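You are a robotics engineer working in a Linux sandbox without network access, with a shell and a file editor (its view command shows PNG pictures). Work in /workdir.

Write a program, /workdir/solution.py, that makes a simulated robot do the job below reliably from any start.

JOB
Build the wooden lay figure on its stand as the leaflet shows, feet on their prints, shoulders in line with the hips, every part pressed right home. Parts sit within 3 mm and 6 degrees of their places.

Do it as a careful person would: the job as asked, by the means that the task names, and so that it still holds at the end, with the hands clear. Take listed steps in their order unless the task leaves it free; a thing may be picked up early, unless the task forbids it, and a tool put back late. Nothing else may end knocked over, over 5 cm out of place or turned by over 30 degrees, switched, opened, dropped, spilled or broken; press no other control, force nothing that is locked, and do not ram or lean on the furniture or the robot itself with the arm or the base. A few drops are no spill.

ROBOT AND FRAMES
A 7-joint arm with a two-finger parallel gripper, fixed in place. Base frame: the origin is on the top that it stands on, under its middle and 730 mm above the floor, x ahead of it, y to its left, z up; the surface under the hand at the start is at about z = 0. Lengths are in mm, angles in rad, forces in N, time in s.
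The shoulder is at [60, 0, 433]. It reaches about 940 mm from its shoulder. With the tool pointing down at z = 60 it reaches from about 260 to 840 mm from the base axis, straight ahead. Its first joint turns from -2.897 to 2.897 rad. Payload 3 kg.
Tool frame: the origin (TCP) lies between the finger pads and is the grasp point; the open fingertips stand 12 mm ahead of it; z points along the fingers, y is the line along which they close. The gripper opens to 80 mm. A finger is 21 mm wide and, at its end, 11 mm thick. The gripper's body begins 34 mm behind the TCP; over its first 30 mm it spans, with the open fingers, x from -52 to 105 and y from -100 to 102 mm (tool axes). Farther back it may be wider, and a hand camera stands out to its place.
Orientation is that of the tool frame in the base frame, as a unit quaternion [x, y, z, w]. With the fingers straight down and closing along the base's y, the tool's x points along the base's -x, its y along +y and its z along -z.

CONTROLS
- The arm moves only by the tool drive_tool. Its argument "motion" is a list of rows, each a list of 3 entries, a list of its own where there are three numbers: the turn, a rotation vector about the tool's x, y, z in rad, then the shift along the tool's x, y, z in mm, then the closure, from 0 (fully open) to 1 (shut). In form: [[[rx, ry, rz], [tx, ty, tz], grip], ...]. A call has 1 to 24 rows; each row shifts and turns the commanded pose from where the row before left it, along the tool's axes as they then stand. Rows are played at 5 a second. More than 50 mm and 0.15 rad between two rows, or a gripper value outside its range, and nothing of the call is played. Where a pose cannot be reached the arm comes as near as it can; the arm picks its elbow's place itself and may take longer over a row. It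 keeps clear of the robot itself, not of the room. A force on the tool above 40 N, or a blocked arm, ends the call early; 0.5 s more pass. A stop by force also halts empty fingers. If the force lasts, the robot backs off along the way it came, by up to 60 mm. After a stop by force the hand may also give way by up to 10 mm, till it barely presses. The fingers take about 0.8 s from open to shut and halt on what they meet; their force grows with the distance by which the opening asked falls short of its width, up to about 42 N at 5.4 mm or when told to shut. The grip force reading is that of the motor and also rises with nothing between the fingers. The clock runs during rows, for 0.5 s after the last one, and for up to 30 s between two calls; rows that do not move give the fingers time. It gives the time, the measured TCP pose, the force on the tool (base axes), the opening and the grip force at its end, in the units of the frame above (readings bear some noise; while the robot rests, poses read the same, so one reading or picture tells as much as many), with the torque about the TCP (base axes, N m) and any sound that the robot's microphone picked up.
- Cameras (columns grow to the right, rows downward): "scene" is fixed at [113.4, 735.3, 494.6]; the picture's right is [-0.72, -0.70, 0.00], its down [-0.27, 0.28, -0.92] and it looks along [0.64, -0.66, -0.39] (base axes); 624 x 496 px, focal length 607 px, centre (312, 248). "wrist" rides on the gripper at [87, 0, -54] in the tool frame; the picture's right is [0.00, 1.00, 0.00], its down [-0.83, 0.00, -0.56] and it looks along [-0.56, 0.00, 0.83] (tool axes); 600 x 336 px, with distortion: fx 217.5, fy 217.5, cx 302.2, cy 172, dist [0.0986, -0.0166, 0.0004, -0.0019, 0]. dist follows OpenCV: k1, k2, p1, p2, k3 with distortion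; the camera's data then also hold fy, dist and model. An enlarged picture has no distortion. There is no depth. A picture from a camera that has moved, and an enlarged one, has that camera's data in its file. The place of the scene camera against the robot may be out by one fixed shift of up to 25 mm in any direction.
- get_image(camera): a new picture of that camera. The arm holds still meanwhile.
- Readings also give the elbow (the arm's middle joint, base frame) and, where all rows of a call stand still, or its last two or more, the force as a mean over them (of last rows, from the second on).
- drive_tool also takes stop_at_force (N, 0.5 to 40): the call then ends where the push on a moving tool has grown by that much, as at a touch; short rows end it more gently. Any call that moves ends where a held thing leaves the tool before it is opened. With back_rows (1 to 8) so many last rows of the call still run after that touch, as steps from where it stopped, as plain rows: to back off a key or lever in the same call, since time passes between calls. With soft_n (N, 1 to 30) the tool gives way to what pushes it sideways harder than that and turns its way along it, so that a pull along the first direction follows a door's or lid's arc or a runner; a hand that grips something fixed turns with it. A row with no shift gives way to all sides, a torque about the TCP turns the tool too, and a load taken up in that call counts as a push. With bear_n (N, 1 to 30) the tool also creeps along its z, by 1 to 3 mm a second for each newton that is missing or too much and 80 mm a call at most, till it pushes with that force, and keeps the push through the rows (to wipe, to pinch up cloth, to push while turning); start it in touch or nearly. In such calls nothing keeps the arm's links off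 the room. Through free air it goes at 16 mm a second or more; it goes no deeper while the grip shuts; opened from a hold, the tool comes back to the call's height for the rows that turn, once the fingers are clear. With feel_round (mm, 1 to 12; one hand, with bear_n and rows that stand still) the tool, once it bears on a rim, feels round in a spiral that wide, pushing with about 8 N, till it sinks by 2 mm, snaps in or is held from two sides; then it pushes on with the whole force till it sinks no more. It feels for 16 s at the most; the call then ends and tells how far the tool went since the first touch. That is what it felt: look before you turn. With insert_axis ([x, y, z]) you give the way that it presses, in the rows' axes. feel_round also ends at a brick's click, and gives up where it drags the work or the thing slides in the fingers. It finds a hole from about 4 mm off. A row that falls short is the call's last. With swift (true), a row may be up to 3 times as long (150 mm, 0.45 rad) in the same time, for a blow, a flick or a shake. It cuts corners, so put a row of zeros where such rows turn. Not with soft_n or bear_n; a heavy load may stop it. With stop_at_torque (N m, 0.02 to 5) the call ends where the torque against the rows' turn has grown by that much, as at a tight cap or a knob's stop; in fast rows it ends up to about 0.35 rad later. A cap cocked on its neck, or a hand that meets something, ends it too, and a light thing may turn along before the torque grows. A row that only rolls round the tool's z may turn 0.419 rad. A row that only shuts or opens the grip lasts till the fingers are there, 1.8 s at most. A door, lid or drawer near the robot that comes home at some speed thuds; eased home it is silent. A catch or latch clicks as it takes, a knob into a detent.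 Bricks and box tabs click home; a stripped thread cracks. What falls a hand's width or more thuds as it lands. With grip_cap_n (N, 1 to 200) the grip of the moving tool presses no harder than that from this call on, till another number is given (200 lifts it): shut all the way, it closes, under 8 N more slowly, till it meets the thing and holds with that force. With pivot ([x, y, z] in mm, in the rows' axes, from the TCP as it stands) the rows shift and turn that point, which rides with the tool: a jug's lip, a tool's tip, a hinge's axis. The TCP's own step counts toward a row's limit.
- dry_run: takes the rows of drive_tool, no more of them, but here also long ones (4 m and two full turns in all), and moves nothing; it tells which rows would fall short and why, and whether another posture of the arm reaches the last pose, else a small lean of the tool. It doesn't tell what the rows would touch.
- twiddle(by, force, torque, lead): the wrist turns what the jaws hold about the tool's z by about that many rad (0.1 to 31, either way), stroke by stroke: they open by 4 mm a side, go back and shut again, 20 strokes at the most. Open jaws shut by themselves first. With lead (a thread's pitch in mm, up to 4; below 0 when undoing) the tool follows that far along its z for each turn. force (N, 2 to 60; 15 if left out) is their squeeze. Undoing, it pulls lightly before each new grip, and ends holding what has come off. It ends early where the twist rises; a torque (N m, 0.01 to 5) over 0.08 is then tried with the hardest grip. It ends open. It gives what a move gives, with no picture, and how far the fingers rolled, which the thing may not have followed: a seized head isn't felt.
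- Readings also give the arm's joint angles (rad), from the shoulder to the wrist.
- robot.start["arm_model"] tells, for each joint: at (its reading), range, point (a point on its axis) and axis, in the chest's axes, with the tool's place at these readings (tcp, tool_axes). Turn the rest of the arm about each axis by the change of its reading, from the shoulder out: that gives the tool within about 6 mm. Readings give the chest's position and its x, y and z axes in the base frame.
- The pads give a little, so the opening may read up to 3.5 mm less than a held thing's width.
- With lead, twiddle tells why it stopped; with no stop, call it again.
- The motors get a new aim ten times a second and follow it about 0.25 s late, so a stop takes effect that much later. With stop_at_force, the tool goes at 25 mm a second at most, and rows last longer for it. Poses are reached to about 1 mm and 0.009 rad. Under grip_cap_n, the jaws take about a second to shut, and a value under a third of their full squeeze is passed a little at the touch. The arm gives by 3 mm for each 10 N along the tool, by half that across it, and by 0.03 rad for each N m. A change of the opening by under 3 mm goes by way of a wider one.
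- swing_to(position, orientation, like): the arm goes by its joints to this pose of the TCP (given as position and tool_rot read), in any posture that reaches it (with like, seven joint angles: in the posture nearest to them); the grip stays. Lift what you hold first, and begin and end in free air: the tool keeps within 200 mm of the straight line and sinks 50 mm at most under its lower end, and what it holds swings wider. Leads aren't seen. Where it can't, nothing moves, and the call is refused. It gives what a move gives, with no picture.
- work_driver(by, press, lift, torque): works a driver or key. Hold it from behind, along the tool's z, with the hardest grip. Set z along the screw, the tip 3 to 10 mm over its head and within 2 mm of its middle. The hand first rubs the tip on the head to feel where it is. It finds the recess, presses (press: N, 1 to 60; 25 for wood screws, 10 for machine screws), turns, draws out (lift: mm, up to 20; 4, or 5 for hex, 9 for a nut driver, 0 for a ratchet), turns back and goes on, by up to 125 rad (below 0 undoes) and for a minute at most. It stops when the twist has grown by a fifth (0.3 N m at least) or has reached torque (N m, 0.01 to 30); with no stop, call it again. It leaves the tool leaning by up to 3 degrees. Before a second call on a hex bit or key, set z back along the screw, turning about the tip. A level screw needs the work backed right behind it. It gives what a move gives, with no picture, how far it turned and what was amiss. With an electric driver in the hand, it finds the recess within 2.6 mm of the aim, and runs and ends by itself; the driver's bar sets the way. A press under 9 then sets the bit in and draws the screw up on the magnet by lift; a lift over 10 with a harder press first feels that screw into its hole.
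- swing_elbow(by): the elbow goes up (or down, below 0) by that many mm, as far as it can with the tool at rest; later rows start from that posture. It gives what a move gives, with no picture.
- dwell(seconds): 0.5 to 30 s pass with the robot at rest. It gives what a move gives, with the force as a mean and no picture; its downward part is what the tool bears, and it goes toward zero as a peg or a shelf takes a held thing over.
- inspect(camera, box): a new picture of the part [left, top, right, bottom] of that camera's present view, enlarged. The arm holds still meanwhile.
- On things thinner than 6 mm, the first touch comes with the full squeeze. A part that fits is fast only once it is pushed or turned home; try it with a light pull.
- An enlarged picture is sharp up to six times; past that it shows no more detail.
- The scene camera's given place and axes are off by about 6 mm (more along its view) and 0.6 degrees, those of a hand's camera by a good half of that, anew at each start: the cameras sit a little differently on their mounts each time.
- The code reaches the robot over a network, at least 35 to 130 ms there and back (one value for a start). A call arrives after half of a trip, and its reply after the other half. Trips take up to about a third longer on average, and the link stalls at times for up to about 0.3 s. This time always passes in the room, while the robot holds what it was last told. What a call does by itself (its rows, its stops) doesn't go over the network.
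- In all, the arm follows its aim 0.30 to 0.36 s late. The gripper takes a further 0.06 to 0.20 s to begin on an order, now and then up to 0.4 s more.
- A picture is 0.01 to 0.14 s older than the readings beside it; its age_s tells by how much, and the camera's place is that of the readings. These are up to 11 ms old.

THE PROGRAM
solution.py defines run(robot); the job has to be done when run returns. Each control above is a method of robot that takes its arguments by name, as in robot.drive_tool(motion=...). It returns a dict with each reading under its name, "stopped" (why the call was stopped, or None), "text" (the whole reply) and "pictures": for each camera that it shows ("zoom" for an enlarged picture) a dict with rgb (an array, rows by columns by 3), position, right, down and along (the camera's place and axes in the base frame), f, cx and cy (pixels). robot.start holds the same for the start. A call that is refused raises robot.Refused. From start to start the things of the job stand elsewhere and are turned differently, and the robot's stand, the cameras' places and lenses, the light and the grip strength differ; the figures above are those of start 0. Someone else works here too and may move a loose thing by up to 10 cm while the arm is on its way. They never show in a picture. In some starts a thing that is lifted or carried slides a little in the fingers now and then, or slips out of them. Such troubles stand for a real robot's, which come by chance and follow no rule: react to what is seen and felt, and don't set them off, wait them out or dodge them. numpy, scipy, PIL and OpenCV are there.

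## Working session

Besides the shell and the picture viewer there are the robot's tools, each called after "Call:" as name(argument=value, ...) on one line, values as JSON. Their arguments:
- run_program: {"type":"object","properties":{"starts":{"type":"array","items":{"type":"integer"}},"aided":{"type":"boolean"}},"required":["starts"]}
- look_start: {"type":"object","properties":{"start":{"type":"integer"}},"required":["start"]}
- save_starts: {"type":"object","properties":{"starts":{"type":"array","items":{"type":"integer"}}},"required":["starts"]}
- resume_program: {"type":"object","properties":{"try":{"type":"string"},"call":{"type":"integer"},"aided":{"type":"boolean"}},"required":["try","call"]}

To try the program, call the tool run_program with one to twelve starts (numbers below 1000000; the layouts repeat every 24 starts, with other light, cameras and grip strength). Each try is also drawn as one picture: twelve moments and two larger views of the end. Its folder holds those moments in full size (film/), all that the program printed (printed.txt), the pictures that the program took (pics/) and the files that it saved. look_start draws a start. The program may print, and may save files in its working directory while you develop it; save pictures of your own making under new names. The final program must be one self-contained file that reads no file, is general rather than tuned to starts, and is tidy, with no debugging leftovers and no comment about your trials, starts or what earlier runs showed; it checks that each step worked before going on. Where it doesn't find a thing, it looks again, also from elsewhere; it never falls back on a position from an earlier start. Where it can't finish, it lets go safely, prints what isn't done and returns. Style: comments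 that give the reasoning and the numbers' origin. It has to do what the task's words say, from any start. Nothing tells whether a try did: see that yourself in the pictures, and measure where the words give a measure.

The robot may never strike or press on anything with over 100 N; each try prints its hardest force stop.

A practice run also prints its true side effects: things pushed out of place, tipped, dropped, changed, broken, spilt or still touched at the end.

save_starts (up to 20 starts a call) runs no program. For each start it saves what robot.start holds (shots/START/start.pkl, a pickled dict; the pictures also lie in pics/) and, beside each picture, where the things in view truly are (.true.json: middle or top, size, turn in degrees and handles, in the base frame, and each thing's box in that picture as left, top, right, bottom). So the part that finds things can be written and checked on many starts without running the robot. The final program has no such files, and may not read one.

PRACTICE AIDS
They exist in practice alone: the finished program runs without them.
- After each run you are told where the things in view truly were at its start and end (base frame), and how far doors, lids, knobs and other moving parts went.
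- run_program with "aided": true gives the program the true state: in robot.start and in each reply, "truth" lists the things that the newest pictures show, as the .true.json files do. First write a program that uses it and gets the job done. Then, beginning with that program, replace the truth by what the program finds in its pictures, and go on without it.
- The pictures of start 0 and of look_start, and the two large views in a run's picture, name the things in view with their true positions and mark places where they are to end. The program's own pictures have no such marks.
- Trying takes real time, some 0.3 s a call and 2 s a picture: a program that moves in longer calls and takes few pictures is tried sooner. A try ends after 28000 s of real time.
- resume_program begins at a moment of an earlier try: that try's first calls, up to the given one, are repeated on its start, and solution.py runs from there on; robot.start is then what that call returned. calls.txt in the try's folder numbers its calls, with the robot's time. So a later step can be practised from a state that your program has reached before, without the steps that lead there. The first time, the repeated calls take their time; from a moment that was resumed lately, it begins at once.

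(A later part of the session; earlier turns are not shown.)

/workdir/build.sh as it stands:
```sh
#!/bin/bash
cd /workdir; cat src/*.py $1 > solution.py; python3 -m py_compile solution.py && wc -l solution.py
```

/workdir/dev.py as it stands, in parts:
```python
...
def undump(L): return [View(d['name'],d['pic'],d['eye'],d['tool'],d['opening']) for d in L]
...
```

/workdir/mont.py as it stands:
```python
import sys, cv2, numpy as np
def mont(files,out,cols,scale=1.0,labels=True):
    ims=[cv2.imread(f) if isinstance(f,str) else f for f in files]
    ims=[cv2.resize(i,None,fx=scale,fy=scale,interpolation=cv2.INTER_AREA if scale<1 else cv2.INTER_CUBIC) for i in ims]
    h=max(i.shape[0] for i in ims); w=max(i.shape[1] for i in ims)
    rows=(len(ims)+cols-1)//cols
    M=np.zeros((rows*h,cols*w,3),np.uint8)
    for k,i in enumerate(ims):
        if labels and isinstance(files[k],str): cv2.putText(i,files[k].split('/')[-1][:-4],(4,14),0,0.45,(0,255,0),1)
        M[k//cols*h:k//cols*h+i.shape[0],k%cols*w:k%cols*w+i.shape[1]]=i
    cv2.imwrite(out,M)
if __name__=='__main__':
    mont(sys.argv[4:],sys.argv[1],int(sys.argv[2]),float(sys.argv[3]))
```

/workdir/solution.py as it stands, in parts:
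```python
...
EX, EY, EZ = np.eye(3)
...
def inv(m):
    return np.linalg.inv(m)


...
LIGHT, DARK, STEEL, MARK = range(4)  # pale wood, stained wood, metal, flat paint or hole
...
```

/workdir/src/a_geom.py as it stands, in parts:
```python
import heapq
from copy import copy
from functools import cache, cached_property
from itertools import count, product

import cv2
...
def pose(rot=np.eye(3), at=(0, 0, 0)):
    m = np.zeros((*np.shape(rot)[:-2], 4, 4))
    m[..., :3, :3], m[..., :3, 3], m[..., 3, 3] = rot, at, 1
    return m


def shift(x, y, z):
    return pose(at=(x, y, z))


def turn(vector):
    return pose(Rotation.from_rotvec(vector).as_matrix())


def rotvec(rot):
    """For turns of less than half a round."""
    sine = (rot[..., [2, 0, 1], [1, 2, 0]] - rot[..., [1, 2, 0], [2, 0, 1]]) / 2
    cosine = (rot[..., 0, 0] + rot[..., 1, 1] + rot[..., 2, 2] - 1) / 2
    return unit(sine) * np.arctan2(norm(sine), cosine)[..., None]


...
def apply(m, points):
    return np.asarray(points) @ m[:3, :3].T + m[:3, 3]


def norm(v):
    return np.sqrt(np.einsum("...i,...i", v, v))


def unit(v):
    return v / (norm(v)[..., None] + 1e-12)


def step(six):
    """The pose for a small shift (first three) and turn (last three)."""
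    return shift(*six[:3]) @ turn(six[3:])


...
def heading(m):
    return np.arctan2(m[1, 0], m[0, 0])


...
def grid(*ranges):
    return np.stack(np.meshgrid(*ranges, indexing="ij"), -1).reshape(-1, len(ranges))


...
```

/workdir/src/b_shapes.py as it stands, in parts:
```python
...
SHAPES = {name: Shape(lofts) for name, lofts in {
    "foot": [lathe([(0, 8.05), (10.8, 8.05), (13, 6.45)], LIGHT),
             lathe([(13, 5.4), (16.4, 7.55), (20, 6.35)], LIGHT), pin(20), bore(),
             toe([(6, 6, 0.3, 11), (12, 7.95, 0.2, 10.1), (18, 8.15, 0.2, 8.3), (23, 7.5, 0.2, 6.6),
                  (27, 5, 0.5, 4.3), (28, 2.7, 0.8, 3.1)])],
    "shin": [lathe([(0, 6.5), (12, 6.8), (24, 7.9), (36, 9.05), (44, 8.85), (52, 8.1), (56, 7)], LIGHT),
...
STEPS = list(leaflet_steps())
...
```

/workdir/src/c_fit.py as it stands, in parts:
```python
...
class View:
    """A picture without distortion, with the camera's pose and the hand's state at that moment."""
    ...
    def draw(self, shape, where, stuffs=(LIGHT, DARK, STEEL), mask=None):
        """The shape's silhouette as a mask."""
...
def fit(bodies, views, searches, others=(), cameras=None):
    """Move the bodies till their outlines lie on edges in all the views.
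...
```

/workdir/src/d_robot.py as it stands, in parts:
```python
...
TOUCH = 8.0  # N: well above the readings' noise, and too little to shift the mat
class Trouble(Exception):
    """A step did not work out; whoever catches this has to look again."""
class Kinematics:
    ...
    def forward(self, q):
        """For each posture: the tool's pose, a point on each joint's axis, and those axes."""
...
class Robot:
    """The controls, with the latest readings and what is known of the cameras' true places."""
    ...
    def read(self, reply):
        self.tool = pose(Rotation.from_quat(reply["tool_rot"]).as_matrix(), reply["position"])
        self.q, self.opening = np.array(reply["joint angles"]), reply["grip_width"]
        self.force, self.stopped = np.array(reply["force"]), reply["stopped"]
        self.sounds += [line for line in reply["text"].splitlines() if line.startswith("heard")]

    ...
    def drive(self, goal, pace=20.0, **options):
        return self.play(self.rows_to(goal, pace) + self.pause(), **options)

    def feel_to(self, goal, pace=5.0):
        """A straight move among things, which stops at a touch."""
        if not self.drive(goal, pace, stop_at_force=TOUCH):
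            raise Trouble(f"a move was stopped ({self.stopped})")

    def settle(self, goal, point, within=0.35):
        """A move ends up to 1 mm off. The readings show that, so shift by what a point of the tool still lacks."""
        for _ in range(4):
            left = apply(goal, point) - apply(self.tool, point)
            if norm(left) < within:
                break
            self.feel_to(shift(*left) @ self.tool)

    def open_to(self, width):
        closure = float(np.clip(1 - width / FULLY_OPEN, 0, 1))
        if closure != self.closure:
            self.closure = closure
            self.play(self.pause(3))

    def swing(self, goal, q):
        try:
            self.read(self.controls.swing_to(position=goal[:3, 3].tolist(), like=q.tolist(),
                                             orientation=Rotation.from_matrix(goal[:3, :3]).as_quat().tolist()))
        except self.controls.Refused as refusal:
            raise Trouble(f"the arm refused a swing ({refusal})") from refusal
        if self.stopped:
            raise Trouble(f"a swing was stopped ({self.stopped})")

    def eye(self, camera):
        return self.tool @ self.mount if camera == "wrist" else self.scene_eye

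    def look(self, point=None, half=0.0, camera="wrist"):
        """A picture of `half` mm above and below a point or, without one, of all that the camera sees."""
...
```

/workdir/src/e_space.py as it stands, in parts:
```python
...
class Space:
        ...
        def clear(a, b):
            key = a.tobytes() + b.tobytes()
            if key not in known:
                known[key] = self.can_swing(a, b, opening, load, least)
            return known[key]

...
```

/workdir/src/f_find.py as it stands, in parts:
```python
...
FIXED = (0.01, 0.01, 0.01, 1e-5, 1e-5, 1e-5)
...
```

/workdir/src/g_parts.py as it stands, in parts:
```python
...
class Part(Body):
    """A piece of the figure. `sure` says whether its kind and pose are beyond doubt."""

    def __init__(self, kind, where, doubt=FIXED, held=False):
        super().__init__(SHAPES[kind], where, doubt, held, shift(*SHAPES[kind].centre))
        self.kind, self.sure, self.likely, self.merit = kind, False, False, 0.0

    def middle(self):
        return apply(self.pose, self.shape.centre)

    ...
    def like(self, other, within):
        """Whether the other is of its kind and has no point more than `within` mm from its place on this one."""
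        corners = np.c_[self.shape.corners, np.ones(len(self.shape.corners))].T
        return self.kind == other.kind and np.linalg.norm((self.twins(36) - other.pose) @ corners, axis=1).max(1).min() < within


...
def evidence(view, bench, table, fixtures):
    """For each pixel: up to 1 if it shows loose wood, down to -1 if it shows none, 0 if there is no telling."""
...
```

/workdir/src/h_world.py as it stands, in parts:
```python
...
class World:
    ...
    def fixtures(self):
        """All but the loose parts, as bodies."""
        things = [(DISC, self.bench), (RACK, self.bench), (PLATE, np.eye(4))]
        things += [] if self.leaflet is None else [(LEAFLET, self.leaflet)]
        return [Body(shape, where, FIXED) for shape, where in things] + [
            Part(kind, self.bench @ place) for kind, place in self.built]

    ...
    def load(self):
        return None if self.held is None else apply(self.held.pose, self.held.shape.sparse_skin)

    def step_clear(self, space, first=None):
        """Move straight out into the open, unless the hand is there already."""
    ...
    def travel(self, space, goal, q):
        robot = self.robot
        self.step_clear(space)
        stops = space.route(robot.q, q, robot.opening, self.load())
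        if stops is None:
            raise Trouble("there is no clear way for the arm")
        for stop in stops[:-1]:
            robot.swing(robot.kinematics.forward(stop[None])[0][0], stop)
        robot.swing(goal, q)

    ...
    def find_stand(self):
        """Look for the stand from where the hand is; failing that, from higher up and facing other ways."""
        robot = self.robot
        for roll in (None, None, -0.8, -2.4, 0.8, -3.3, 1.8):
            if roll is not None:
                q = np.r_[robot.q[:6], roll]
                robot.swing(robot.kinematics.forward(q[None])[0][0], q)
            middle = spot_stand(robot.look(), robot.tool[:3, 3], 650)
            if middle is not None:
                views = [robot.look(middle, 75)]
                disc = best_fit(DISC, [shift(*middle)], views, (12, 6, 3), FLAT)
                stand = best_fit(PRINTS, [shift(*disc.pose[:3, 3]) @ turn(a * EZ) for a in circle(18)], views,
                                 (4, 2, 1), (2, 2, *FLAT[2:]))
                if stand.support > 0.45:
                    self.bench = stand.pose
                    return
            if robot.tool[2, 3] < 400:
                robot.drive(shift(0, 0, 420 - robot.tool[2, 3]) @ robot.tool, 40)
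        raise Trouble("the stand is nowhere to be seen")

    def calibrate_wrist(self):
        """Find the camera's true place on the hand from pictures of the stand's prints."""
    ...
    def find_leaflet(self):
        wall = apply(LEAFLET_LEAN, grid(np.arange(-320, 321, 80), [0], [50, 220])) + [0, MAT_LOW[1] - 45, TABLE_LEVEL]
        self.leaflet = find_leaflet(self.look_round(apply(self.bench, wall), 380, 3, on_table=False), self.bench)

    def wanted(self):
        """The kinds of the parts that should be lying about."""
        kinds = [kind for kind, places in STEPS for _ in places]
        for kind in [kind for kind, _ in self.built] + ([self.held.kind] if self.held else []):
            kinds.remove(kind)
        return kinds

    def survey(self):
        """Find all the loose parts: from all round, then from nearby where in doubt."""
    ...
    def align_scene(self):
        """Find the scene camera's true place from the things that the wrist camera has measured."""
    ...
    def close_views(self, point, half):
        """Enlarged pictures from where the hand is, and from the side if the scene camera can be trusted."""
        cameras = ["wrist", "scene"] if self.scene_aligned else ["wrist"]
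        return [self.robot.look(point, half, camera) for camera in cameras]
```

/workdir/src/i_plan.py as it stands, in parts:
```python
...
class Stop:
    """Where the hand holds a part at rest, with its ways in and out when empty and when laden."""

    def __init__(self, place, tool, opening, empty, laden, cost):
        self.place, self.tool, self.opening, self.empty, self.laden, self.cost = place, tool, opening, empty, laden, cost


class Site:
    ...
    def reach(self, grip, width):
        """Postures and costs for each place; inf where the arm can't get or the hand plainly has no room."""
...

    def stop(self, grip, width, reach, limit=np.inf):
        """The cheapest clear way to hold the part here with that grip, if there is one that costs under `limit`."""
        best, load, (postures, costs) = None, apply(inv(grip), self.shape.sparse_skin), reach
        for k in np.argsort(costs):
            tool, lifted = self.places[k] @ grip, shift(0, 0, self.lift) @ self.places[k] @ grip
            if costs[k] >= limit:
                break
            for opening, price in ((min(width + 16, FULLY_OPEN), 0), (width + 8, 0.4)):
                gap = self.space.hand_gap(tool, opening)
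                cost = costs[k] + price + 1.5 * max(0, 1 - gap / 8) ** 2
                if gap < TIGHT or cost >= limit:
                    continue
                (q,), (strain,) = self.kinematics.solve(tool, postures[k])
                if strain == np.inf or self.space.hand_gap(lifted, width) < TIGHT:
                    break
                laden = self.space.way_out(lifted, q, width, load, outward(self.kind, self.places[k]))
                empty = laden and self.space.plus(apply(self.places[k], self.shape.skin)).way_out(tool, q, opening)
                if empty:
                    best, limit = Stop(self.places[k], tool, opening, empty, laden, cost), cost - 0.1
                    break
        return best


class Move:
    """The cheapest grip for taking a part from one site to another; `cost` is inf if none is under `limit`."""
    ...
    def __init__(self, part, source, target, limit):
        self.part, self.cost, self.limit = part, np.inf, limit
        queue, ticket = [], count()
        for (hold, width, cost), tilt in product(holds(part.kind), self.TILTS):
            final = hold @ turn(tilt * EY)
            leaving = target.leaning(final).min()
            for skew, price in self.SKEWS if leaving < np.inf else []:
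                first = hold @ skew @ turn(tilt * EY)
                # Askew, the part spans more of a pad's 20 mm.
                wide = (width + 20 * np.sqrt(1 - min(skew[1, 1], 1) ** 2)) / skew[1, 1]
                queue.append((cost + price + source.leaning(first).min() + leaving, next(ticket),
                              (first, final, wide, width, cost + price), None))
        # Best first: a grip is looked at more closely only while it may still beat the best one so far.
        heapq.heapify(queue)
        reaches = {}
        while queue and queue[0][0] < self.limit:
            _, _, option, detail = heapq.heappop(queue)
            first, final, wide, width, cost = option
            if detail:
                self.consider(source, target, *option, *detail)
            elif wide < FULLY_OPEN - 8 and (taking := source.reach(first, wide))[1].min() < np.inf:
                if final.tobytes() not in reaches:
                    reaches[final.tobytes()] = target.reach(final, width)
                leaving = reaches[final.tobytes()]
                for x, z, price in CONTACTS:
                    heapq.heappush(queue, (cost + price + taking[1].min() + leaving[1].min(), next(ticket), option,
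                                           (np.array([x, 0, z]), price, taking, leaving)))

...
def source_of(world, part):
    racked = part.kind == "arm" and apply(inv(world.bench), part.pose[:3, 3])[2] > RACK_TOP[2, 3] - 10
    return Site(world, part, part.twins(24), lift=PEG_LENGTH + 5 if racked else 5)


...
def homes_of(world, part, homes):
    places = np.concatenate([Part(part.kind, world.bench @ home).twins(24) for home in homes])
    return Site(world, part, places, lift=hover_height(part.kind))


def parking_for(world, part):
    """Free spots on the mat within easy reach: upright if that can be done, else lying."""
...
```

```bash
cd /workdir && cat dev.py exp/t1.py; echo ------; cat t/sim.py t/k.py t/c.py; ls runs | tail -30
```

```text
import pickle,glob,sys,time
def load(*mods):
    for m in mods: exec(compile(open(glob.glob(f'/workdir/src/{m}*.py')[0]).read(),m,'exec'),globals())
load(*[f[len('/workdir/src/'):][:2] for f in sorted(glob.glob('/workdir/src/*.py'))])
np.set_printoptions(suppress=True,precision=2,linewidth=170)
from mont import mont
def campose(p):
    U,_,V=np.linalg.svd(np.c_[p['right'],p['down'],p['along']]); return pose(U@V,p['position'])
MOUNT0=pose(Rotation.from_euler('ZYX',[90,0,-34.2],degrees=True).as_matrix(),[87,0,-54])
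def logviews(run,mount=MOUNT0,sfix=np.eye(4)):
    out=[]
    for l in pickle.load(open(glob.glob(f'/workdir/runs/{run}*/log.pkl')[0],'rb')):
        C=campose(l['pic']); tool=l['pose'].copy()
        if l['cam']=='wrist': tool[:3,:3]=C[:3,:3]@MOUNT0[:3,:3].T; C=tool@mount
        else: C=C@sfix
        v=View(l['cam'],l['pic'],C,tool,l['w']); v.tag=l['tag']; out.append(v)
    return out
def overlay(view,bodies,others=(),k=2,most=400):
    im=cv2.resize(view.rgb[:,:,::-1].copy(),None,fx=k,fy=k,interpolation=cv2.INTER_CUBIC)
    for b in bodies:
        own,px,n,w,st=outline_in(view,b,hand_blockers(view)+[(o.shape,o.place_in(view)) for o in [*bodies,*others] if o is not b],most)
        for p,ww in zip(px,w): cv2.circle(im,tuple(int(x) for x in ((p+.5)*k-.5)*8),6,(0,255,0) if ww==1 else (255,255,0),-1,cv2.LINE_AA,3)
    return im
def fmt(m): return str(np.round(m[:3,3],2))+str(np.round(Rotation.from_matrix(m[:3,:3]).as_euler('ZYX',degrees=True),2))
def shapefit(make,x0,groups,rounds=(1.5,1,.7,.5),sig=1.0):
    """groups: list of (body, views). Alternates pose fits and a shape step."""
    x=np.array(x0,float); sig=np.broadcast_to(sig,x.shape)
    for s in rounds:
        sh=Shape(make(x)); A=[];r=[];W=[]
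        alt=[Shape(make(x+.1*e*np.minimum(sig,1)),gap=.25) for e in np.eye(len(x))]; base=Shape(make(x),gap=.25)
        for g,(b,vs) in enumerate(groups):
            b.shape=sh; fit([b],vs,[s,s*.7])
            for v in vs:
                own,px,n,w,st=outline_in(v,b,hand_blockers(v),300)
                if len(own)<5: continue
                mm=norm(apply(b.place_in(v),b.shape.centre)-v.eye[:3,3])/v.f
                off,stg=v.edges_across(px,n,int(s/mm)+2,st); off=off*mm
                sc=stg*np.exp(-.5*(off/(.6*s))**2); j=sc.argmax(1); o=off[np.arange(len(j)),j]; ww=w*sc.max(1)
                def dist(shape,P):
                    e=apply(inv(P),v.eye[:3,3]); sight=e-shape.points
                    l,rr=(shape.left*sight).sum(1)>0,(shape.right*sight).sum(1)>0
                    k=np.flatnonzero((l!=rr)|(shape.sharp&l&rr))
                    q=v.project(apply(P,shape.points[k])); t=unit(v.project(apply(P,shape.points[k]+.1*shape.tangents[k]))-q)
                    i=cKDTree(np.c_[q*mm,.15*shape.points[k]]).query(np.c_[px*mm,.15*own])[1]
                    nn=t[i,::-1]*[1,-1]; nn*=np.sign((nn*n).sum(1))[:,None]
                    return ((q[i]-px)*nn).sum(1)*mm
                P=b.place_in(v); d0=dist(base,P)
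                J=np.zeros((len(own),len(x)+6*len(groups)))
                for i,a in enumerate(alt): J[:,i]=np.clip((dist(a,P)-d0)/(.1*min(sig[i],1)),-60*(sig[i]<.2)-2,60*(sig[i]<.2)+2)
                for i in range(6):
                    e=np.zeros(6); e[i]=1e-3; J[:,len(x)+6*g+i]=((v.project(apply(P@step(e),own))-px)*n).sum(1)*mm/1e-3
                A.append(J);r.append(o);W.append(ww)
        A=np.vstack(A);r=np.concatenate(r);W=np.concatenate(W)/(.15**2)/3
        pr=np.r_[1/sig**2,np.concatenate([1/b.doubt**2 for b,_ in groups])]
        d=np.linalg.solve(A.T@(A*W[:,None])+np.diag(pr),A.T@(W*r)-np.r_[(x-x0)/sig**2,np.zeros(6*len(groups))])
        x+=d[:len(x)]
        for g,(b,_) in enumerate(groups): b.pose=b.pose@step(d[len(x)+6*g:][:6])
    sh=Shape(make(x))
    for b,vs in groups: b.shape=sh; fit([b],vs,[.5,.5])
    print('rms %.3f'%np.sqrt((W*r*r).sum()/W.sum()),'support',np.array([b.support for b,_ in groups]),'x',np.round(x,2).tolist())
    return x
def stadium(w,y0,y1,n=10):
    a=np.linspace(0,np.pi,n+1); return np.r_[np.c_[w*np.cos(a),y1-w+w*np.sin(a)],np.c_[-w*np.cos(a),y0+w-w*np.sin(a)]]
import json
def truth_of(s):
    t=json.load(open(f'/workdir/shots/{s}/pics/000_scene.true.json'))['things']
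    t2=json.load(open(f'/workdir/shots/{s}/pics/000_wrist.true.json'))['things']
    return t+[x for x in t2 if not any(x['name']==y['name'] and x['centre']==y['centre'] for y in t)]
def startviews(s):
    S=pickle.load(open(f'/workdir/shots/{s}/start.pkl','rb')); p=S['pictures']['wrist']
    K=np.array([[p['f'],0,p['cx']-.5],[0,p['fy'],p['cy']-.5],[0,0,1]])
    q=dict(p,rgb=cv2.undistort(p['rgb'],K,np.array(p['dist']))); tool=pose(Rotation.from_quat(S['tool_rot']).as_matrix(),S['position'])
    return View('wrist',q,campose(p),tool,80),View('scene',S['pictures']['scene'],campose(S['pictures']['scene']),tool,80)
def tri(vp):
    A=np.zeros((3,3));b=np.zeros(3)
    for v,p in vp:
        d=unit(v.rays(np.array(p,float))); M=np.eye(3)-np.outer(d,d); A+=M; b+=M@v.eye[:3,3]
    return np.linalg.solve(A,b)
def undump(L): return [View(d['name'],d['pic'],d['eye'],d['tool'],d['opening']) for d in L]
def getlog(r): return pickle.load(open(glob.glob(f'/workdir/runs/{r}/log.pkl')[0],'rb'))


import pickle, time, traceback
def fmt(m): return str(np.round(m[:3,3],2))+str(np.round(Rotation.from_matrix(m[:3,:3]).as_euler('ZYX',degrees=True),2))
def dumpv(vs): return [dict(name=v.name,pic=dict(rgb=v.rgb,f=v.f,cx=v.middle[0]+.5,cy=v.middle[1]+.5),eye=v.eye,tool=v.tool,opening=v.opening) for v in vs]
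def run(controls):
    robot=Robot(controls); w=World(robot); D={'truth':controls.start.get('truth'),'looks':[]}
    lr=World.look_round
    def look_round(self,*a,**k):
        t=time.process_time(); vs=lr(self,*a,**k); D['looks'].append(dumpv(vs)); print('looks',len(vs),'cpu %.1f'%(time.process_time()-t)); return vs
    World.look_round=look_round
    sw=Robot.swing
    def swing(self,goal,q):
        sw(self,goal,q); print(' swing',np.round(goal[:3,3]),np.round(q,2),'dq',np.round(abs(self.q-q).max(),2),'err',np.round(norm(self.tool[:3,3]-goal[:3,3]),1))
    Robot.swing=swing
    try:
        w.find_stand(); print('stand',fmt(w.bench))
        w.calibrate_wrist(); print('bench',fmt(w.bench),'mount',fmt(robot.mount))
        w.find_leaflet(); print('leaflet',None if w.leaflet is None else fmt(w.leaflet@shift(0,-96.5,0)))
        T=apply(w.bench,grid(np.arange(-360,351,40),np.arange(-190,211,40),[TABLE_LEVEL+20]))
        T=T[~np.any([b.shape.inside(apply(inv(b.pose),T),5) for b in w.fixtures()],0)]
        w.look_round(T,280,10)
        D['scene']=dumpv([robot.look(camera='scene'),robot.look(w.bench[:3,3],150,'scene')])
    except Exception: traceback.print_exc(); print(traceback.format_exc())
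    finally:
        D.update(bench=w.bench,leaflet=w.leaflet,mount=robot.mount,start=controls.start); pickle.dump(D,open('log.pkl','wb')); print("\n"*2500)
------
from dev import *
import os
class C: pass
def offline(L):
    c=C(); c.start=pickle.load(open(f'shots/{L}/start.pkl','rb')); c.start.setdefault('stopped',None); c.start.setdefault('text','')
    w=World(Robot(c)); T=truth_of(L); nm=lambda t:t['name'].split()[-1].replace('ball','waist').replace('piece','neck')
    st=([t for t in T if nm(t)=='stand']+[dict(t,centre=apply(shift(*t['centre'])@turn(np.radians(t['yaw']-180)*EZ),[0,-10,0])) for t in T if nm(t)=='mat'])[0]; w.bench=shift(*st['centre'][:2],28)@turn(np.radians(st['yaw']-180)*EZ)
    lf=([t for t in T if nm(t)=='leaflet']+[dict(centre=apply(w.bench,[0,-301,0]),yaw=st['yaw'])])[0]; w.leaflet=shift(*lf['centre'][:2],0)@turn(np.radians(lf['yaw']-180)*EZ)@shift(0,96.5,0)
    w.table=np.array([[-710,-480],[440,220.]])
    if os.path.exists(f't/parts{L}.pkl'): w.loose=[Part(k,p) for k,p in pickle.load(open(f't/parts{L}.pkl','rb'))]
    else:
        w.loose=[]
        for t in T:
            k=nm(t)
            if k not in SHAPES: continue
            if k=='arm':
                if t['tilt']<10: w.loose.append(Part(k,min((w.bench@s for s in RACK_SLOTS),key=lambda p:norm(p[:3,3]-t['centre']))))
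                else: w.loose.append(Part(k,shift(*t['centre'])@turn(np.radians(t['yaw'])*EZ)@turn(np.pi/2*EX)@shift(*-SHAPES[k].centre)))
            else: w.loose.append(Part(k,shift(*t['centre'])@turn(np.radians(t['yaw']-180)*EZ)@shift(*-SHAPES[k].centre)))
    return w
def desc(m):
    if not np.isfinite(m.cost): return 'NONE'
    tl=lambda s:np.degrees(np.arccos(-s.tool[2,2]))
    return '%.1f w%.0f c%d,%d t%d>%d'%(m.cost,m.width,m.contact[0],m.contact[2],tl(m.take),tl(m.leave))
def advance(w,kind):
    for k,homes in STEPS:
        if k==kind: break
        w.built+=[(k,h) for h in homes]; w.loose=[p for p in w.loose if p.kind!=k]
def topview(w,extra=(),k=.62):
    sp=w.space(); P=sp.columns.T; im=np.zeros((int(1150*k),int(950*k),3),np.uint8)
    f=lambda p:np.clip(np.c_[(p[:,0]-50)*k,(750-p[:,1])*k].astype(int),0,[im.shape[1]-1,im.shape[0]-1])
    P=P[np.argsort(P[:,2])]; c=cv2.applyColorMap(np.clip(P[:,2]*.8+30,0,255).astype(np.uint8)[:,None],cv2.COLORMAP_TURBO)[:,0]
    u=f(P); im[u[:,1],u[:,0]]=c
    for p in w.loose: cv2.putText(im,p.kind,tuple((f(p.middle()[None])[0]+[8,-8]).tolist()),0,.4,(255,255,255))
    for e in extra:
        for q in f(e): cv2.circle(im,tuple(q.tolist()),1,(255,0,255))
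    return im
if __name__=='__main__':
  for L in map(int,sys.argv[1:]):
    w=offline(L); o=[]; t0=time.time()
    for kind,homes in STEPS:
        homes=list(homes)
        while homes:
            P=[p for p in w.loose if p.kind==kind]
            if not P: o.append(kind+' missing'); w.built.append((kind,homes.pop())); continue
            t=time.time(); M=[Move(p,source_of(w,p),homes_of(w,p,homes)) for p in P]; m=max(M,key=lambda m:m.cost)
            if m.cost>2.5: o.append('%s@%s %s (%.0fs)'%(kind,np.round(m.part.middle()[:2]).astype(int),desc(m),time.time()-t))
            k=0 if m.cost==np.inf else int(np.argmin([norm((w.bench@h-m.leave.place)[:3,3]) for h in homes]))
            w.built.append((kind,homes.pop(k))); w.loose.remove(m.part)
    print(L,'%.0fs'%(time.time()-t0),' | '.join(o),flush=True)
from t.sim import *
CASES=[(1,'neck',(351,53)),(1,'chest',(310,120)),(2,'pelvis',(251,114)),(2,'arm',(423,204)),(3,'arm',(276,-114)),(4,'arm',(275,275)),(6,'neck',(244,54)),(8,'arm',(240,128)),(8,'neck',(197,104)),(14,'chest',(241,16)),(23,'chest',(172,103)),(7,'arm',(506,-6))]
for L,kind,near in CASES[int(sys.argv[1])::2]:
    w=offline(L); advance(w,kind); p=min((p for p in w.loose if p.kind==kind),key=lambda p:norm(p.middle()[:2]-near))
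    t=time.time(); m=Move(p,source_of(w,p),homes_of(w,p,dict(STEPS)[kind]),7); t1=time.time()
    n=Move(p,source_of(w,p),parking_for(w,p),12)
    print(L,kind,'direct',desc(m),'%.0fs'%(t1-t),'park',desc(n),'%.0fs'%(time.time()-t1),(np.round(n.leave.place[:3,[2,3]].T,0).ravel(),n.take.empty[1],'skew %.0f'%np.degrees(norm(rotvec(inv(n.first)@n.final)))) if n.cost<99 else '',flush=True)
from dev import *
RUNS=['012_start26','012_start47']+['013_start%d'%s for s in (25,28,31,32,33,38,39,41)]
TABLE=np.array([[-900,-480],[440,220.]])
def setup(r):
    D=getlog(r); V=undump(D['looks'][2]); bench=D['bench'].copy(); bench[2,3]=28.3
    fx=[Body(s,w,FIXED) for s,w in ((DISC,bench),(RACK,bench),(PLATE,np.eye(4)),(LEAFLET,D['leaflet']))]
    return D,V,bench,fx
if __name__=='__main__':
    ims=[];ev=[]
    for r in RUNS:
        D,V,bench,fx=setup(r); t=time.time()
        maps=[evidence(v,bench,TABLE,fx) for v in V]; t1=time.time()
        H=Hull(V,maps,bench,(-420,-230,TABLE_LEVEL),(420,240,100)); B=H.blobs()
        print(r,'%.1f %.1f'%(t1-t,time.time()-t1),[int(len(b)*H.CELL**3/1000) for b in B])
        top=((H.values>.1)*np.arange(H.values.shape[2])).max(2).T[::-1]
        im=cv2.applyColorMap((top*5).astype(np.uint8),cv2.COLORMAP_TURBO); im=cv2.resize(im,None,fx=1.75,fy=1.75,interpolation=0)
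        for t in truth_of(int(r.split('start')[1])%24):
            p=(apply(inv(bench),t['centre'])-H.origin)/H.CELL; 
            cv2.putText(im,t['name'].split()[-1][:4],(int(p[0]*1.75)+8,int((top.shape[0]-p[1])*1.75)-6),0,.35,(255,255,255))
        ims.append(im); ev.append(cv2.applyColorMap((maps[2]*127+128).astype(np.uint8),cv2.COLORMAP_JET))
    mont(ims,'v/a.jpg',3,1); mont(ev,'v/b.jpg',3,1)
003_start9
004_start9
005_start9
006_start9
007_start9
008_start19
009_start10
010_start21
011_start0
012_start26
012_start47
013_start25
013_start28
013_start31
013_start32
013_start33
013_start38
013_start39
013_start41
```

```bash
cd /workdir && sed -i 's/^from itertools import count, product$/import itertools/' src/a_geom.py && python3 - <<'E'
import re
p='/workdir/src/a_geom.py'; s=open(p).read()
s=s.replace("import heapq\nfrom copy import copy\nfrom functools import cache, cached_property\nimport itertools\n","import heapq\nimport itertools\nfrom copy import copy\nfrom functools import cache, cached_property\n")
open(p,'w').write(s)
p='/workdir/src/i_plan.py'; s=open(p).read()
s=s.replace("[], count()","[], itertools.count()").replace("in product(holds","in itertools.product(holds")
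open(p,'w').write(s)
E
export OMP_NUM_THREADS=1; (timeout 500 ./py t/k.py 0 > /tmp/k0.txt 2>&1 & timeout 500 ./py t/k.py 1 > /tmp/k1.txt 2>&1; wait); cat /tmp/k0.txt /tmp/k1.txt
```

```text
1 neck direct 1.0 w13 c0,5 t12>12 3s park 0.8 w13 c0,5 t0>0 3s (array([  0.,   0.,   1., 311., 346.,   8.]), array([ 0.16,  0.25,  0.01,  2.97, -0.  , -0.08,  0.16]), 'skew 0')
2 pelvis direct 3.7 w33 c-3,5 t36>23 4s park 3.9 w52 c0,10 t13>12 7s (array([  0.,   0.,   1., 410., 587.,   8.]), array([ 0.95,  0.17, -0.31,  2.96,  2.27,  0.26,  1.28]), 'skew 0')
3 arm direct 6.0 w13 c-6,10 t44>51 10s park 1.8 w15 c-3,7 t15>15 3s (array([ -1.,  -1.,   0., 418., 109.,  17.]), array([-0.07,  0.19, -0.4 ,  2.96, -0.09,  0.26, -0.29]), 'skew 0')
6 neck direct 2.2 w13 c0,5 t12>12 3s park 1.9 w13 c0,7 t12>12 3s (array([  0.,   0.,   1., 365., 325.,   8.]), array([-0.59,  0.25,  0.59,  2.97, -2.62,  0.29, -0.51]), 'skew 0')
8 neck direct NONE 3s park 4.6 w13 c0,8 t10>15 3s (array([ -1.,  -1.,   0., 424., 284.,  15.]), array([ 0.09,  0.43,  0.64,  2.81,  2.36, -0.17,  1.58]), 'skew 0')
23 chest direct 1.0 w34 c0,2 t35>34 1s park 1.0 w34 c0,2 t35>34 2s (array([  0.,   0.,   1., 370., 180.,   8.]), array([0.22, 0.23, 0.23, 2.85, 0.18, 0.67, 0.11]), 'skew 0')
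1 chest direct 1.2 w34 c0,2 t57>56 1s park 1.2 w34 c0,2 t57>56 2s (array([  0.,   0.,   1., 311., 346.,   8.]), array([-0.59,  0.36, -0.02,  2.84,  1.2 ,  0.98, -0.07]), 'skew 0')
2 arm direct NONE 6s park 5.1 w15 c0,7 t2>0 4s (array([  1.,   1.,   0., 287., 434.,  17.]), array([0.42, 0.41, 0.08, 2.56, 0.02, 0.17, 1.02]), 'skew 28')
4 arm direct NONE 5s park 10.7 w13 c-6,11 t61>29 2s (array([  1.,  -0.,   0., 214., 396.,  17.]), array([ 1.83,  0.6 , -0.11,  2.23, -0.65,  1.26, -0.37]), 'skew 42')
8 arm direct 5.5 w13 c0,7 t4>90 4s park 3.5 w13 c0,7 t4>0 2s (array([ -1.,   0.,   0., 370., 254.,  17.]), array([-0.36,  0.35,  0.51,  2.89, -2.29,  0.19, -1.37]), 'skew 0')
14 chest direct 3.2 w54 c0,2 t3>89 1s park NONE 3s 
7 arm direct NONE 7s park NONE 2s 
```

View /workdir/start0/pics/000_scene.png

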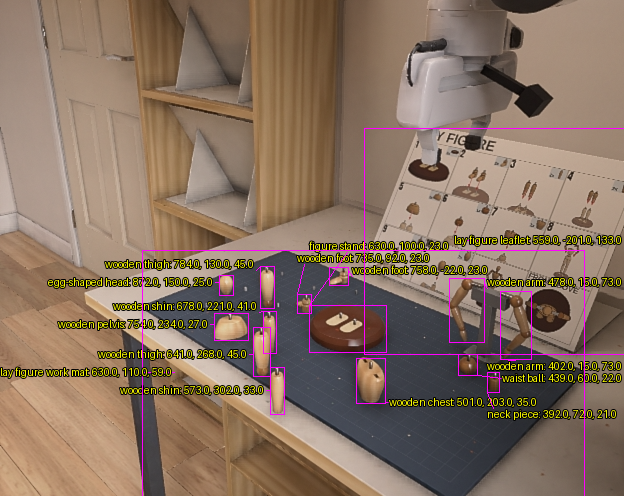

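```bash
cd /workdir && python3 - <<'E'
def sub(p,a,b,n=1):
    s=open(p).read(); assert s.count(a)>=1,(p,a); open(p,'w').write(s.replace(a,b) if n==0 else s.replace(a,b,n))
sub('src/g_parts.py','''    def __init__(self, kind, where, doubt=FIXED, held=False):
        super().__init__(SHAPES[kind], where, doubt, held, shift(*SHAPES[kind].centre))
''','''    def __init__(self, kind, where, doubt=FIXED, pinch=None):
        """The doubt is in the base's axes about its middle or, if it is held, in the tool's about the `pinch`."""
        pivot = apply(where, SHAPES[kind].centre) if pinch is None else pinch
        super().__init__(SHAPES[kind], where, doubt, pinch is not None, inv(where) @ shift(*pivot))
''')
sub('src/i_plan.py','''    def __init__(self, place, tool, opening, empty, laden, cost):
        self.place, self.tool, self.opening, self.empty, self.laden, self.cost = place, tool, opening, empty, laden, cost
''','''    def __init__(self, place, tool, lift, opening, empty, laden, cost):
        self.place, self.tool, self.lift, self.opening = place, tool, lift, opening
        self.empty, self.laden, self.cost = empty, laden, cost
''')
sub('src/i_plan.py','Stop(self.places[k], tool, opening, empty, laden, cost)','Stop(self.places[k], tool, self.lift, opening, empty, laden, cost)')
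sub('src/i_plan.py','''    def stop(self, grip, width, reach, limit=np.inf):''','''    def stop(self, grip, width, reach=None, limit=np.inf):''')
sub('src/i_plan.py','''self.shape.sparse_skin), reach
''','''self.shape.sparse_skin), reach or self.reach(grip, width)
''')
sub('src/d_robot.py','''        except self.controls.Refused as refusal:
            raise Trouble(f"the arm refused a swing ({refusal})") from refusal
''','''        except self.controls.Refused as refusal:
            if abs(q - self.q).max() < 0.6:
                raise Trouble(f"the arm refused a swing ({refusal})") from refusal
            self.swing_joints((self.q + q) / 2)  # a long arc strays too far from its chord, but its halves don't
            self.swing(goal, q)
''')
sub('src/d_robot.py','''    def eye(self, camera):''','''    def swing_joints(self, q):
        self.swing(self.kinematics.forward(q[None])[0][0], q)

    def eye(self, camera):''')
sub('src/h_world.py','robot.swing(robot.kinematics.forward(stop[None])[0][0], stop)','robot.swing_joints(stop)')
sub('src/h_world.py','''                q = np.r_[robot.q[:6], roll]
                robot.swing(robot.kinematics.forward(q[None])[0][0], q)
''','''                robot.swing_joints(np.r_[robot.q[:6], roll])
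''')
open('src/h_world.py','a').write('''
    def check_parts(self):
        """Someone may have moved a part: its outline then frames the bare mat."""
        view = self.robot.look()
        wood = evidence(view, self.bench, self.table, self.fixtures())
        for part in self.loose:
            inside = wood[view.draw(part.shape, part.pose, (LIGHT, DARK)) > 0]
            if inside.sum() < -0.4 * len(inside) - 15:
                raise Trouble(f"a {part.kind} is no longer where it was")

    def refit(self, part):
        """A resting part, measured again from close by."""
        seen = Part(part.kind, part.pose, (3, 3, 0.5, 0.03, 0.03, 0.1))
        others = self.fixtures() + [other for other in self.loose if other is not part]
        fit([seen], [self.robot.look(part.middle(), part.shape.radius + 15)], (3, 1.5, 0.8), others)
        if seen.support < 0.4 or not seen.like(part, 3.5):
            raise Trouble(f"the {part.kind} isn't as it was seen")
        return seen

    def due(self):
        """The kind of part that the leaflet asks for next, and its free places."""
        for kind, homes in STEPS:
            free = [home for home in homes if not any(home is taken for _, taken in self.built)]
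            if free:
                return kind, free
        return None, []
''')
E
cat > src/j_job.py <<'E'


# ---------------------------------------------------------------------------
# The job.
# ---------------------------------------------------------------------------
IN_HAND = (3, 0.7, 3, 0.06, 0.15, 0.06)  # the pads centre a part, but it may slide and swivel between them
EASY, HARD, DESPERATE = 4.0, 7.0, 13.0  # limits for a Move's cost
MOST_SETBACKS = 25


class Builder:
    def __init__(self, controls):
        self.robot = Robot(controls)
        self.world = World(self.robot)
        self.move = None  # the one by which the held part was taken
        self.calibrated = self.surveyed = self.looked_ahead = False

    def advance(self):
        """Do the next thing that the state of the work calls for."""
        world = self.world
        if world.held and self.robot.opening < 1.5:  # even a pin reads 3 mm
            world.held = None
        if world.held:
            self.deliver()
        elif not self.calibrated:
            world.find_stand()
            world.calibrate_wrist()
            self.calibrated = True
        elif not self.surveyed:
            if world.leaflet is None:
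                world.find_leaflet()
            world.survey()
            if not world.scene_aligned:
                world.align_scene()
            self.surveyed = True
        else:
            self.fetch(self.clear_ahead() or self.choose())

    def parking(self, part, limit):
        return Move(part, source_of(self.world, part), parking_for(self.world, part), limit)

    def clear_ahead(self):
        """A move that brings forward a part which the finished figure would put out of reach, or None."""
        world, later = self.world, copy(self.world)
        if self.looked_ahead or world.due()[0] in ("foot", "shin"):
            return None
        for kind, homes in STEPS:
            parts = [part for part in later.loose if part.kind == kind]
            for part in parts if kind != world.due()[0] else []:
                if Move(part, source_of(later, part), parking_for(later, part), EASY).cost == np.inf:
                    move = self.parking(part, EASY)
                    if move.cost < np.inf:
                        return move
            if parts:
                later.built = later.built + [(kind, home) for home in homes]
                later.loose = [part for part in later.loose if part.kind != kind]
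        self.looked_ahead = True
        return None

    def choose(self):
        """The next move toward the leaflet's next step."""
        world = self.world
        kind, homes = world.due()
        parts = [part for part in world.loose if part.kind == kind]
        if not parts:
            raise Trouble(f"no {kind} is to be seen")
        moves = []
        for part in parts:
            move = Move(part, source_of(world, part), homes_of(world, part, homes), HARD)
            if move.cost > EASY:  # laid down in the open, it may be taken in a better way
                parking = self.parking(part, min(move.cost - 1.5, HARD))
                move = min(move, parking, key=lambda move: move.cost)
            moves.append(move)
        moves = [move for move in moves if move.cost < np.inf]
        if moves:
            return max(moves, key=lambda move: move.cost)  # the harder of a pair gets the choice of places
        move = self.parking(parts[0], DESPERATE)
        if move.cost < np.inf:
            return move
        raise Trouble(f"the {kind} can't be gripped")

    def fetch(self, move):
        world, robot, part, take = self.world, self.robot, move.part, move.take
        space = world.space()
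        world.step_clear(space)
        robot.open_to(take.opening)
        world.travel(space, *take.empty)
        world.check_parts()
        robot.feel_to(shift(*25 * unit((take.empty[0] - take.tool)[:3, 3])) @ take.tool, 10)
        tool = world.refit(part).pose @ inv(part.pose) @ take.tool
        robot.feel_to(tool)
        robot.settle(tool, move.contact, 0.7)
        robot.open_to(0)
        if not max(move.width - 5, 1.5) < robot.opening < take.opening - 6:
            found = robot.opening
            robot.open_to(take.opening)
            world.shunned.append(take.tool)
            raise Trouble(f"the fingers closed to {found} mm on a {part.kind} of {move.width} mm")
        world.loose.remove(part)
        world.held, self.move = Part(part.kind, inv(move.final), IN_HAND, move.contact), move
        robot.feel_to(shift(0, 0, take.lift) @ robot.tool, 3)
        robot.feel_to(take.laden[0], 10)

    def measure(self, at_figure=False):
        """Find how the part sits in the fingers; at the figure, also where that stands as the cameras see it."""
        world, robot, held, pinch = self.world, self.robot, self.world.held, self.move.contact
        views = world.close_views(apply(robot.tool, held.middle()) - 8 * EZ * at_figure,
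                                  held.shape.radius + (28 if at_figure else 15))
        others = world.fixtures() + world.loose

        def fitted(start, searches):
            part = Part(held.kind, start, IN_HAND, pinch)
            fit([part], views[:1], searches, others)
            return part

        part = fitted(held.pose, (3, 1.5, 0.8))
        if part.support < 0.65:  # it may have slid or swivelled
            nudges = [shift(*pinch + [x, 0, z]) @ turn(a * EY) @ shift(*-pinch)
                      for x, z, a in grid([0, -5, 5], [0, 6], [0, -0.25, 0.25])]
            part = max((fitted(nudge @ held.pose, (4, 2, 0.8)) for nudge in nudges), key=lambda part: part.support)
        figure = world.figure((1, 1, 0.7, 0.002, 0.002, 0.01))
        if at_figure:
            fit([part, figure], views, (2, 1.2, 0.7), world.loose, {"scene": (1.5, 1.5, 1.5, 1e-3, 1e-3, 1e-3)})
        if part.support < 0.4:
            raise Trouble(f"the {held.kind} can't be made out in the fingers")
        world.held = part
        return figure.pose

    def deliver(self):
        world = self.world
        world.step_clear(world.space())
        self.measure()
        held, (kind, homes) = world.held, world.due()
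        stop = held.kind == kind and homes_of(world, held, homes).stop(inv(held.pose), self.move.width, limit=HARD)
        if stop:
            self.mount(stop, min(homes, key=lambda home: norm((world.bench @ home - stop.place)[:3, 3])))
        else:
            self.set_down(parking_for(world, held).stop(inv(held.pose), self.move.width) or self.move.take)

    def mount(self, stop, home):
        world, robot, kind = self.world, self.robot, self.world.held.kind
        seat = inv(world.bench) @ stop.place
        world.travel(world.space(), *stop.laden)
        bench = self.measure()
        for attempt in range(4):
            def tool_at(height):
                return bench @ shift(0, 0, height) @ seat @ inv(world.held.pose)
            robot.feel_to(tool_at(stop.lift + 2))
            for _ in range(3):
                bench = self.measure(at_figure=True)
                mouth = world.held.pose[:3, 3]
                off = norm(apply(tool_at(stop.lift), mouth) - apply(robot.tool, mouth))
                if off < 0.7:
                    break
                robot.feel_to(tool_at(stop.lift), 3)
                robot.settle(tool_at(stop.lift), mouth)
            robot.sounds.clear()
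            robot.drive(tool_at(-2.5), 1.2, stop_at_force=TOUCH)
            if any("snap" in sound for sound in robot.sounds):
                break
            robot.drive(shift(0, 0, 5) @ robot.tool, 2)
        else:
            world.shunned.append(stop.tool)
            raise Trouble(f"the {kind} didn't go home")
        world.built.append((kind, home))
        self.let_go(stop)

    def let_go(self, stop):
        self.world.held = None
        self.robot.open_to(stop.opening)
        self.robot.feel_to(shift(*(stop.empty[0] - stop.tool)[:3, 3]) @ self.robot.tool, 8)

    def set_down(self, stop):
        world, robot, kind = self.world, self.robot, self.world.held.kind
        world.travel(world.space(), *stop.laden)
        self.measure()
        tool = stop.place @ inv(world.held.pose)
        robot.feel_to(shift(0, 0, stop.lift) @ tool, 8)
        robot.drive(shift(0, 0, -1) @ tool, 1.5, stop_at_force=TOUCH)
        world.loose.append(Part(kind, stop.place))
        self.let_go(stop)


def run(robot):
    builder, setbacks = Builder(robot), 0
    while builder.world.due()[0] and setbacks < MOST_SETBACKS:
        try:
            builder.advance()
        except Trouble as trouble:
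            print(f"Setback: {trouble}.")
            setbacks, builder.surveyed = setbacks + 1, False
E
cat > exp/t2.py <<'E'


# ---- dev tail
import pickle, time, traceback, builtins
np.set_printoptions(suppress=True, precision=2, linewidth=170)
def fmt(m): return str(np.round(m[:3,3],2))+str(np.round(Rotation.from_matrix(m[:3,:3]).as_euler('ZYX',degrees=True),1))
def dumpv(vs): return [dict(name=v.name,pic=dict(jpg=cv2.imencode('.jpg',v.rgb,[1,95])[1],f=v.f,cx=v.middle[0]+.5,cy=v.middle[1]+.5),eye=v.eye,tool=v.tool,opening=v.opening) for v in vs]
_run=run
MOST_SETBACKS=6
def run(controls):
    G={'calls':0,'truth':{},'clock':0}; D={'ev':[],'start':{k:v for k,v in controls.start.items()}}
    def state(w): return dict(bench=w.bench,leaflet=w.leaflet,table=w.table,built=list(w.built),loose=[(p.kind,p.pose,p.sure) for p in w.loose or []],strays=w.strays,held=w.held and (w.held.kind,w.held.pose),tool=w.robot.tool,q=w.robot.q,opening=w.robot.opening,mount=w.robot.mount,scene_eye=w.robot.scene_eye,shunned=list(w.shunned))
    def P(*a): print('#%d t%.0f'%(G['calls'],G['clock']),*a)
    class Spy:
        def __getattr__(s,n):
            f=getattr(controls,n)
            if n in('start','Refused'): return f
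            def g(**k):
                G['calls']+=1
                try: r=f(**k)
                except controls.Refused as e: P('  REFUSED',n,str(e)[:200]); raise
                G['clock']=r.get('clock',G['clock'])
                if n=='inspect' and r.get('truth'): G['truth']=r['truth']; D['ev'].append(('truth',G['calls'],r['truth']))
                if n!='inspect':
                    extra=[l for l in r['text'].splitlines() if l.startswith('heard') or 'short' in l]
                    if r['stopped'] or extra or norm(np.array(r['force']))>3: P('    .',n,'stopped',r['stopped'],'F',r['force'],'w',r['grip_width'],extra)
                return r
            return g
    def wrap(cls,name,after=None,before=None):
        f=getattr(cls,name)
        def g(self,*a,**k):
            if before: before(self,*a,**k)
            t=time.process_time(); r=f(self,*a,**k)
            if after: after(self,r,time.process_time()-t,*a,**k)
            return r
        setattr(cls,name,g)
    def tl(m): return np.degrees(np.arccos(-m[2,2]))
    views=[]
    wrap(Robot,'look',lambda s,r,t,*a,**k:views.append(r))
    def dump(tag,w): D['ev'].append((tag,G['calls'],state(w),dumpv(views))); views.clear()
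    wrap(World,'calibrate_wrist',lambda w,r,t:(P('bench',fmt(w.bench)),dump('cal',w)))
    wrap(World,'find_leaflet',lambda w,r,t:(P('leaflet',w.leaflet is not None),dump('leaflet',w)))
    wrap(World,'survey',lambda w,r,t:(P('survey %.0fs'%t,len(w.loose),'of',len(w.wanted()),'strays',len(w.strays),' '.join('%s%s%s%s'%(p.kind,'' if p.sure else '?','' if p.pose[2,2]>.95 else '_',np.round(p.middle()[:2]).astype(int)) for p in w.loose)),dump('survey',w)))
    wrap(World,'align_scene',lambda w,r,t:(P('scene',w.scene_aligned,np.round(w.robot.scene_eye[:3,3]-controls.start['pictures']['scene']['position'],1)),dump('scene',w)))
    wrap(World,'refit',lambda w,r,t,p:(P('  refit %.2f'%r.support,np.round(r.middle()-p.middle(),1)),dump('refit',w)))
    def bf(b,m):
        P('FETCH',m.part.kind,np.round(m.part.middle()),'cost %.1f w%.0f c%d,%d t%d>%d skew %.0f to'%(m.cost,m.width,m.contact[0],m.contact[2],tl(m.take.tool),tl(m.leave.tool),np.degrees(norm(rotvec(inv(m.first)@m.final)))),np.round(m.leave.place[:3,3])); dump('fetch',b.world)
    wrap(Builder,'fetch',lambda b,r,t,m:P('  lifted w',b.robot.opening),bf)
    def am(b,r,t,at_figure=False):
        h=b.world.held; d=h.pose@b.move.final
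        P('  measure %.2f'%h.support,'slide',np.round(apply(d,b.move.contact)-b.move.contact,1),np.round(np.degrees(rotvec(d)),1),'w',b.robot.opening,('bench %s'%np.round((r-b.world.bench)[:3,3],1)) if at_figure else ''); dump('measure',b.world)
    wrap(Builder,'measure',am)
    def tru(b):
        w=b.world; b.robot.look(camera='scene'); o=[]
        for t in (G['truth']['things'] if isinstance(G['truth'],dict) and 'things' in G['truth'] else G['truth']):
            c=apply(inv(w.bench),t['centre'])
            if norm(c[:2])<45 and c[2]>0 and 'mat' not in t['name'] and abs(c[2]-w.built[-1][1][2,3])<70: o.append('%s%s y%.1f t%.1f'%(t['name'].split()[-1],np.round(c,1),(t['yaw']-np.degrees(heading(w.bench)))%360-180,t.get('tilt',0)))
        P('  TRUE',' | '.join(o))
    wrap(Builder,'mount',lambda b,r,t,s,h:(P('  HOME',b.world.built[-1][0]),G['truth'] and tru(b)),lambda b,s,h:P('  mount cost %.1f tilt %.0f'%(s.cost,tl(s.tool))))
    wrap(Builder,'set_down',None,lambda b,s:P('  PARK',fmt(s.place)))
    wrap(Builder,'choose',lambda b,r,t:t>15 and P('choose cpu %.0f'%t))
    wrap(Builder,'clear_ahead',lambda b,r,t:t>1 and P('ahead cpu %.0f'%t,r and r.part.kind))
    adv=Builder.advance
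    def advance(b):
        G['b']=b
        try: adv(b)
        except Trouble: dump('trouble',b.world); P('TROUBLE'); raise
    Builder.advance=advance
    try: _run(Spy())
    except Exception: print(traceback.format_exc())
    finally:
        dump('end',G['b'].world); P('END built',len(G['b'].world.built),'cpu %.0f'%time.process_time()); pickle.dump(D,open('log.pkl','wb')); print("\n"*2500)
E
python3 - <<'E'
p='/workdir/dev.py'; s=open(p).read()
s=s.replace("def undump(L): return [View(d['name'],d['pic'],d['eye'],d['tool'],d['opening']) for d in L]","def undump(L): return [View(d['name'],dict(d['pic'],rgb=cv2.imdecode(d['pic']['jpg'],1)) if 'jpg' in d['pic'] else d['pic'],d['eye'],d['tool'],d['opening']) for d in L]")
open(p,'w').write(s)
E
./build.sh exp/t2.py; python3 - <<'E'
import pickle
D=pickle.load(open('/workdir/runs/013_start25/log.pkl','rb')); t=D['truth']; print(type(t), t[:2] if isinstance(t,list) else t)
E
```

```text
1883 solution.py
<class 'list'> [{'name': 'wooden pelvis', 'centre': [276.0, 198.0, 27.0], 'size': [51.0, 32.0, 38.0], 'yaw': -125.0, 'tilt': 0, 'foot_top_z': [8.0, 46.0]}, {'name': 'wooden arm', 'centre': [380.0, 118.0, 73.0], 'size': [52.0, 18.0, 102.0], 'yaw': -135.0, 'tilt': 2, 'foot_top_z': [21.0, 126.0]}]
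```

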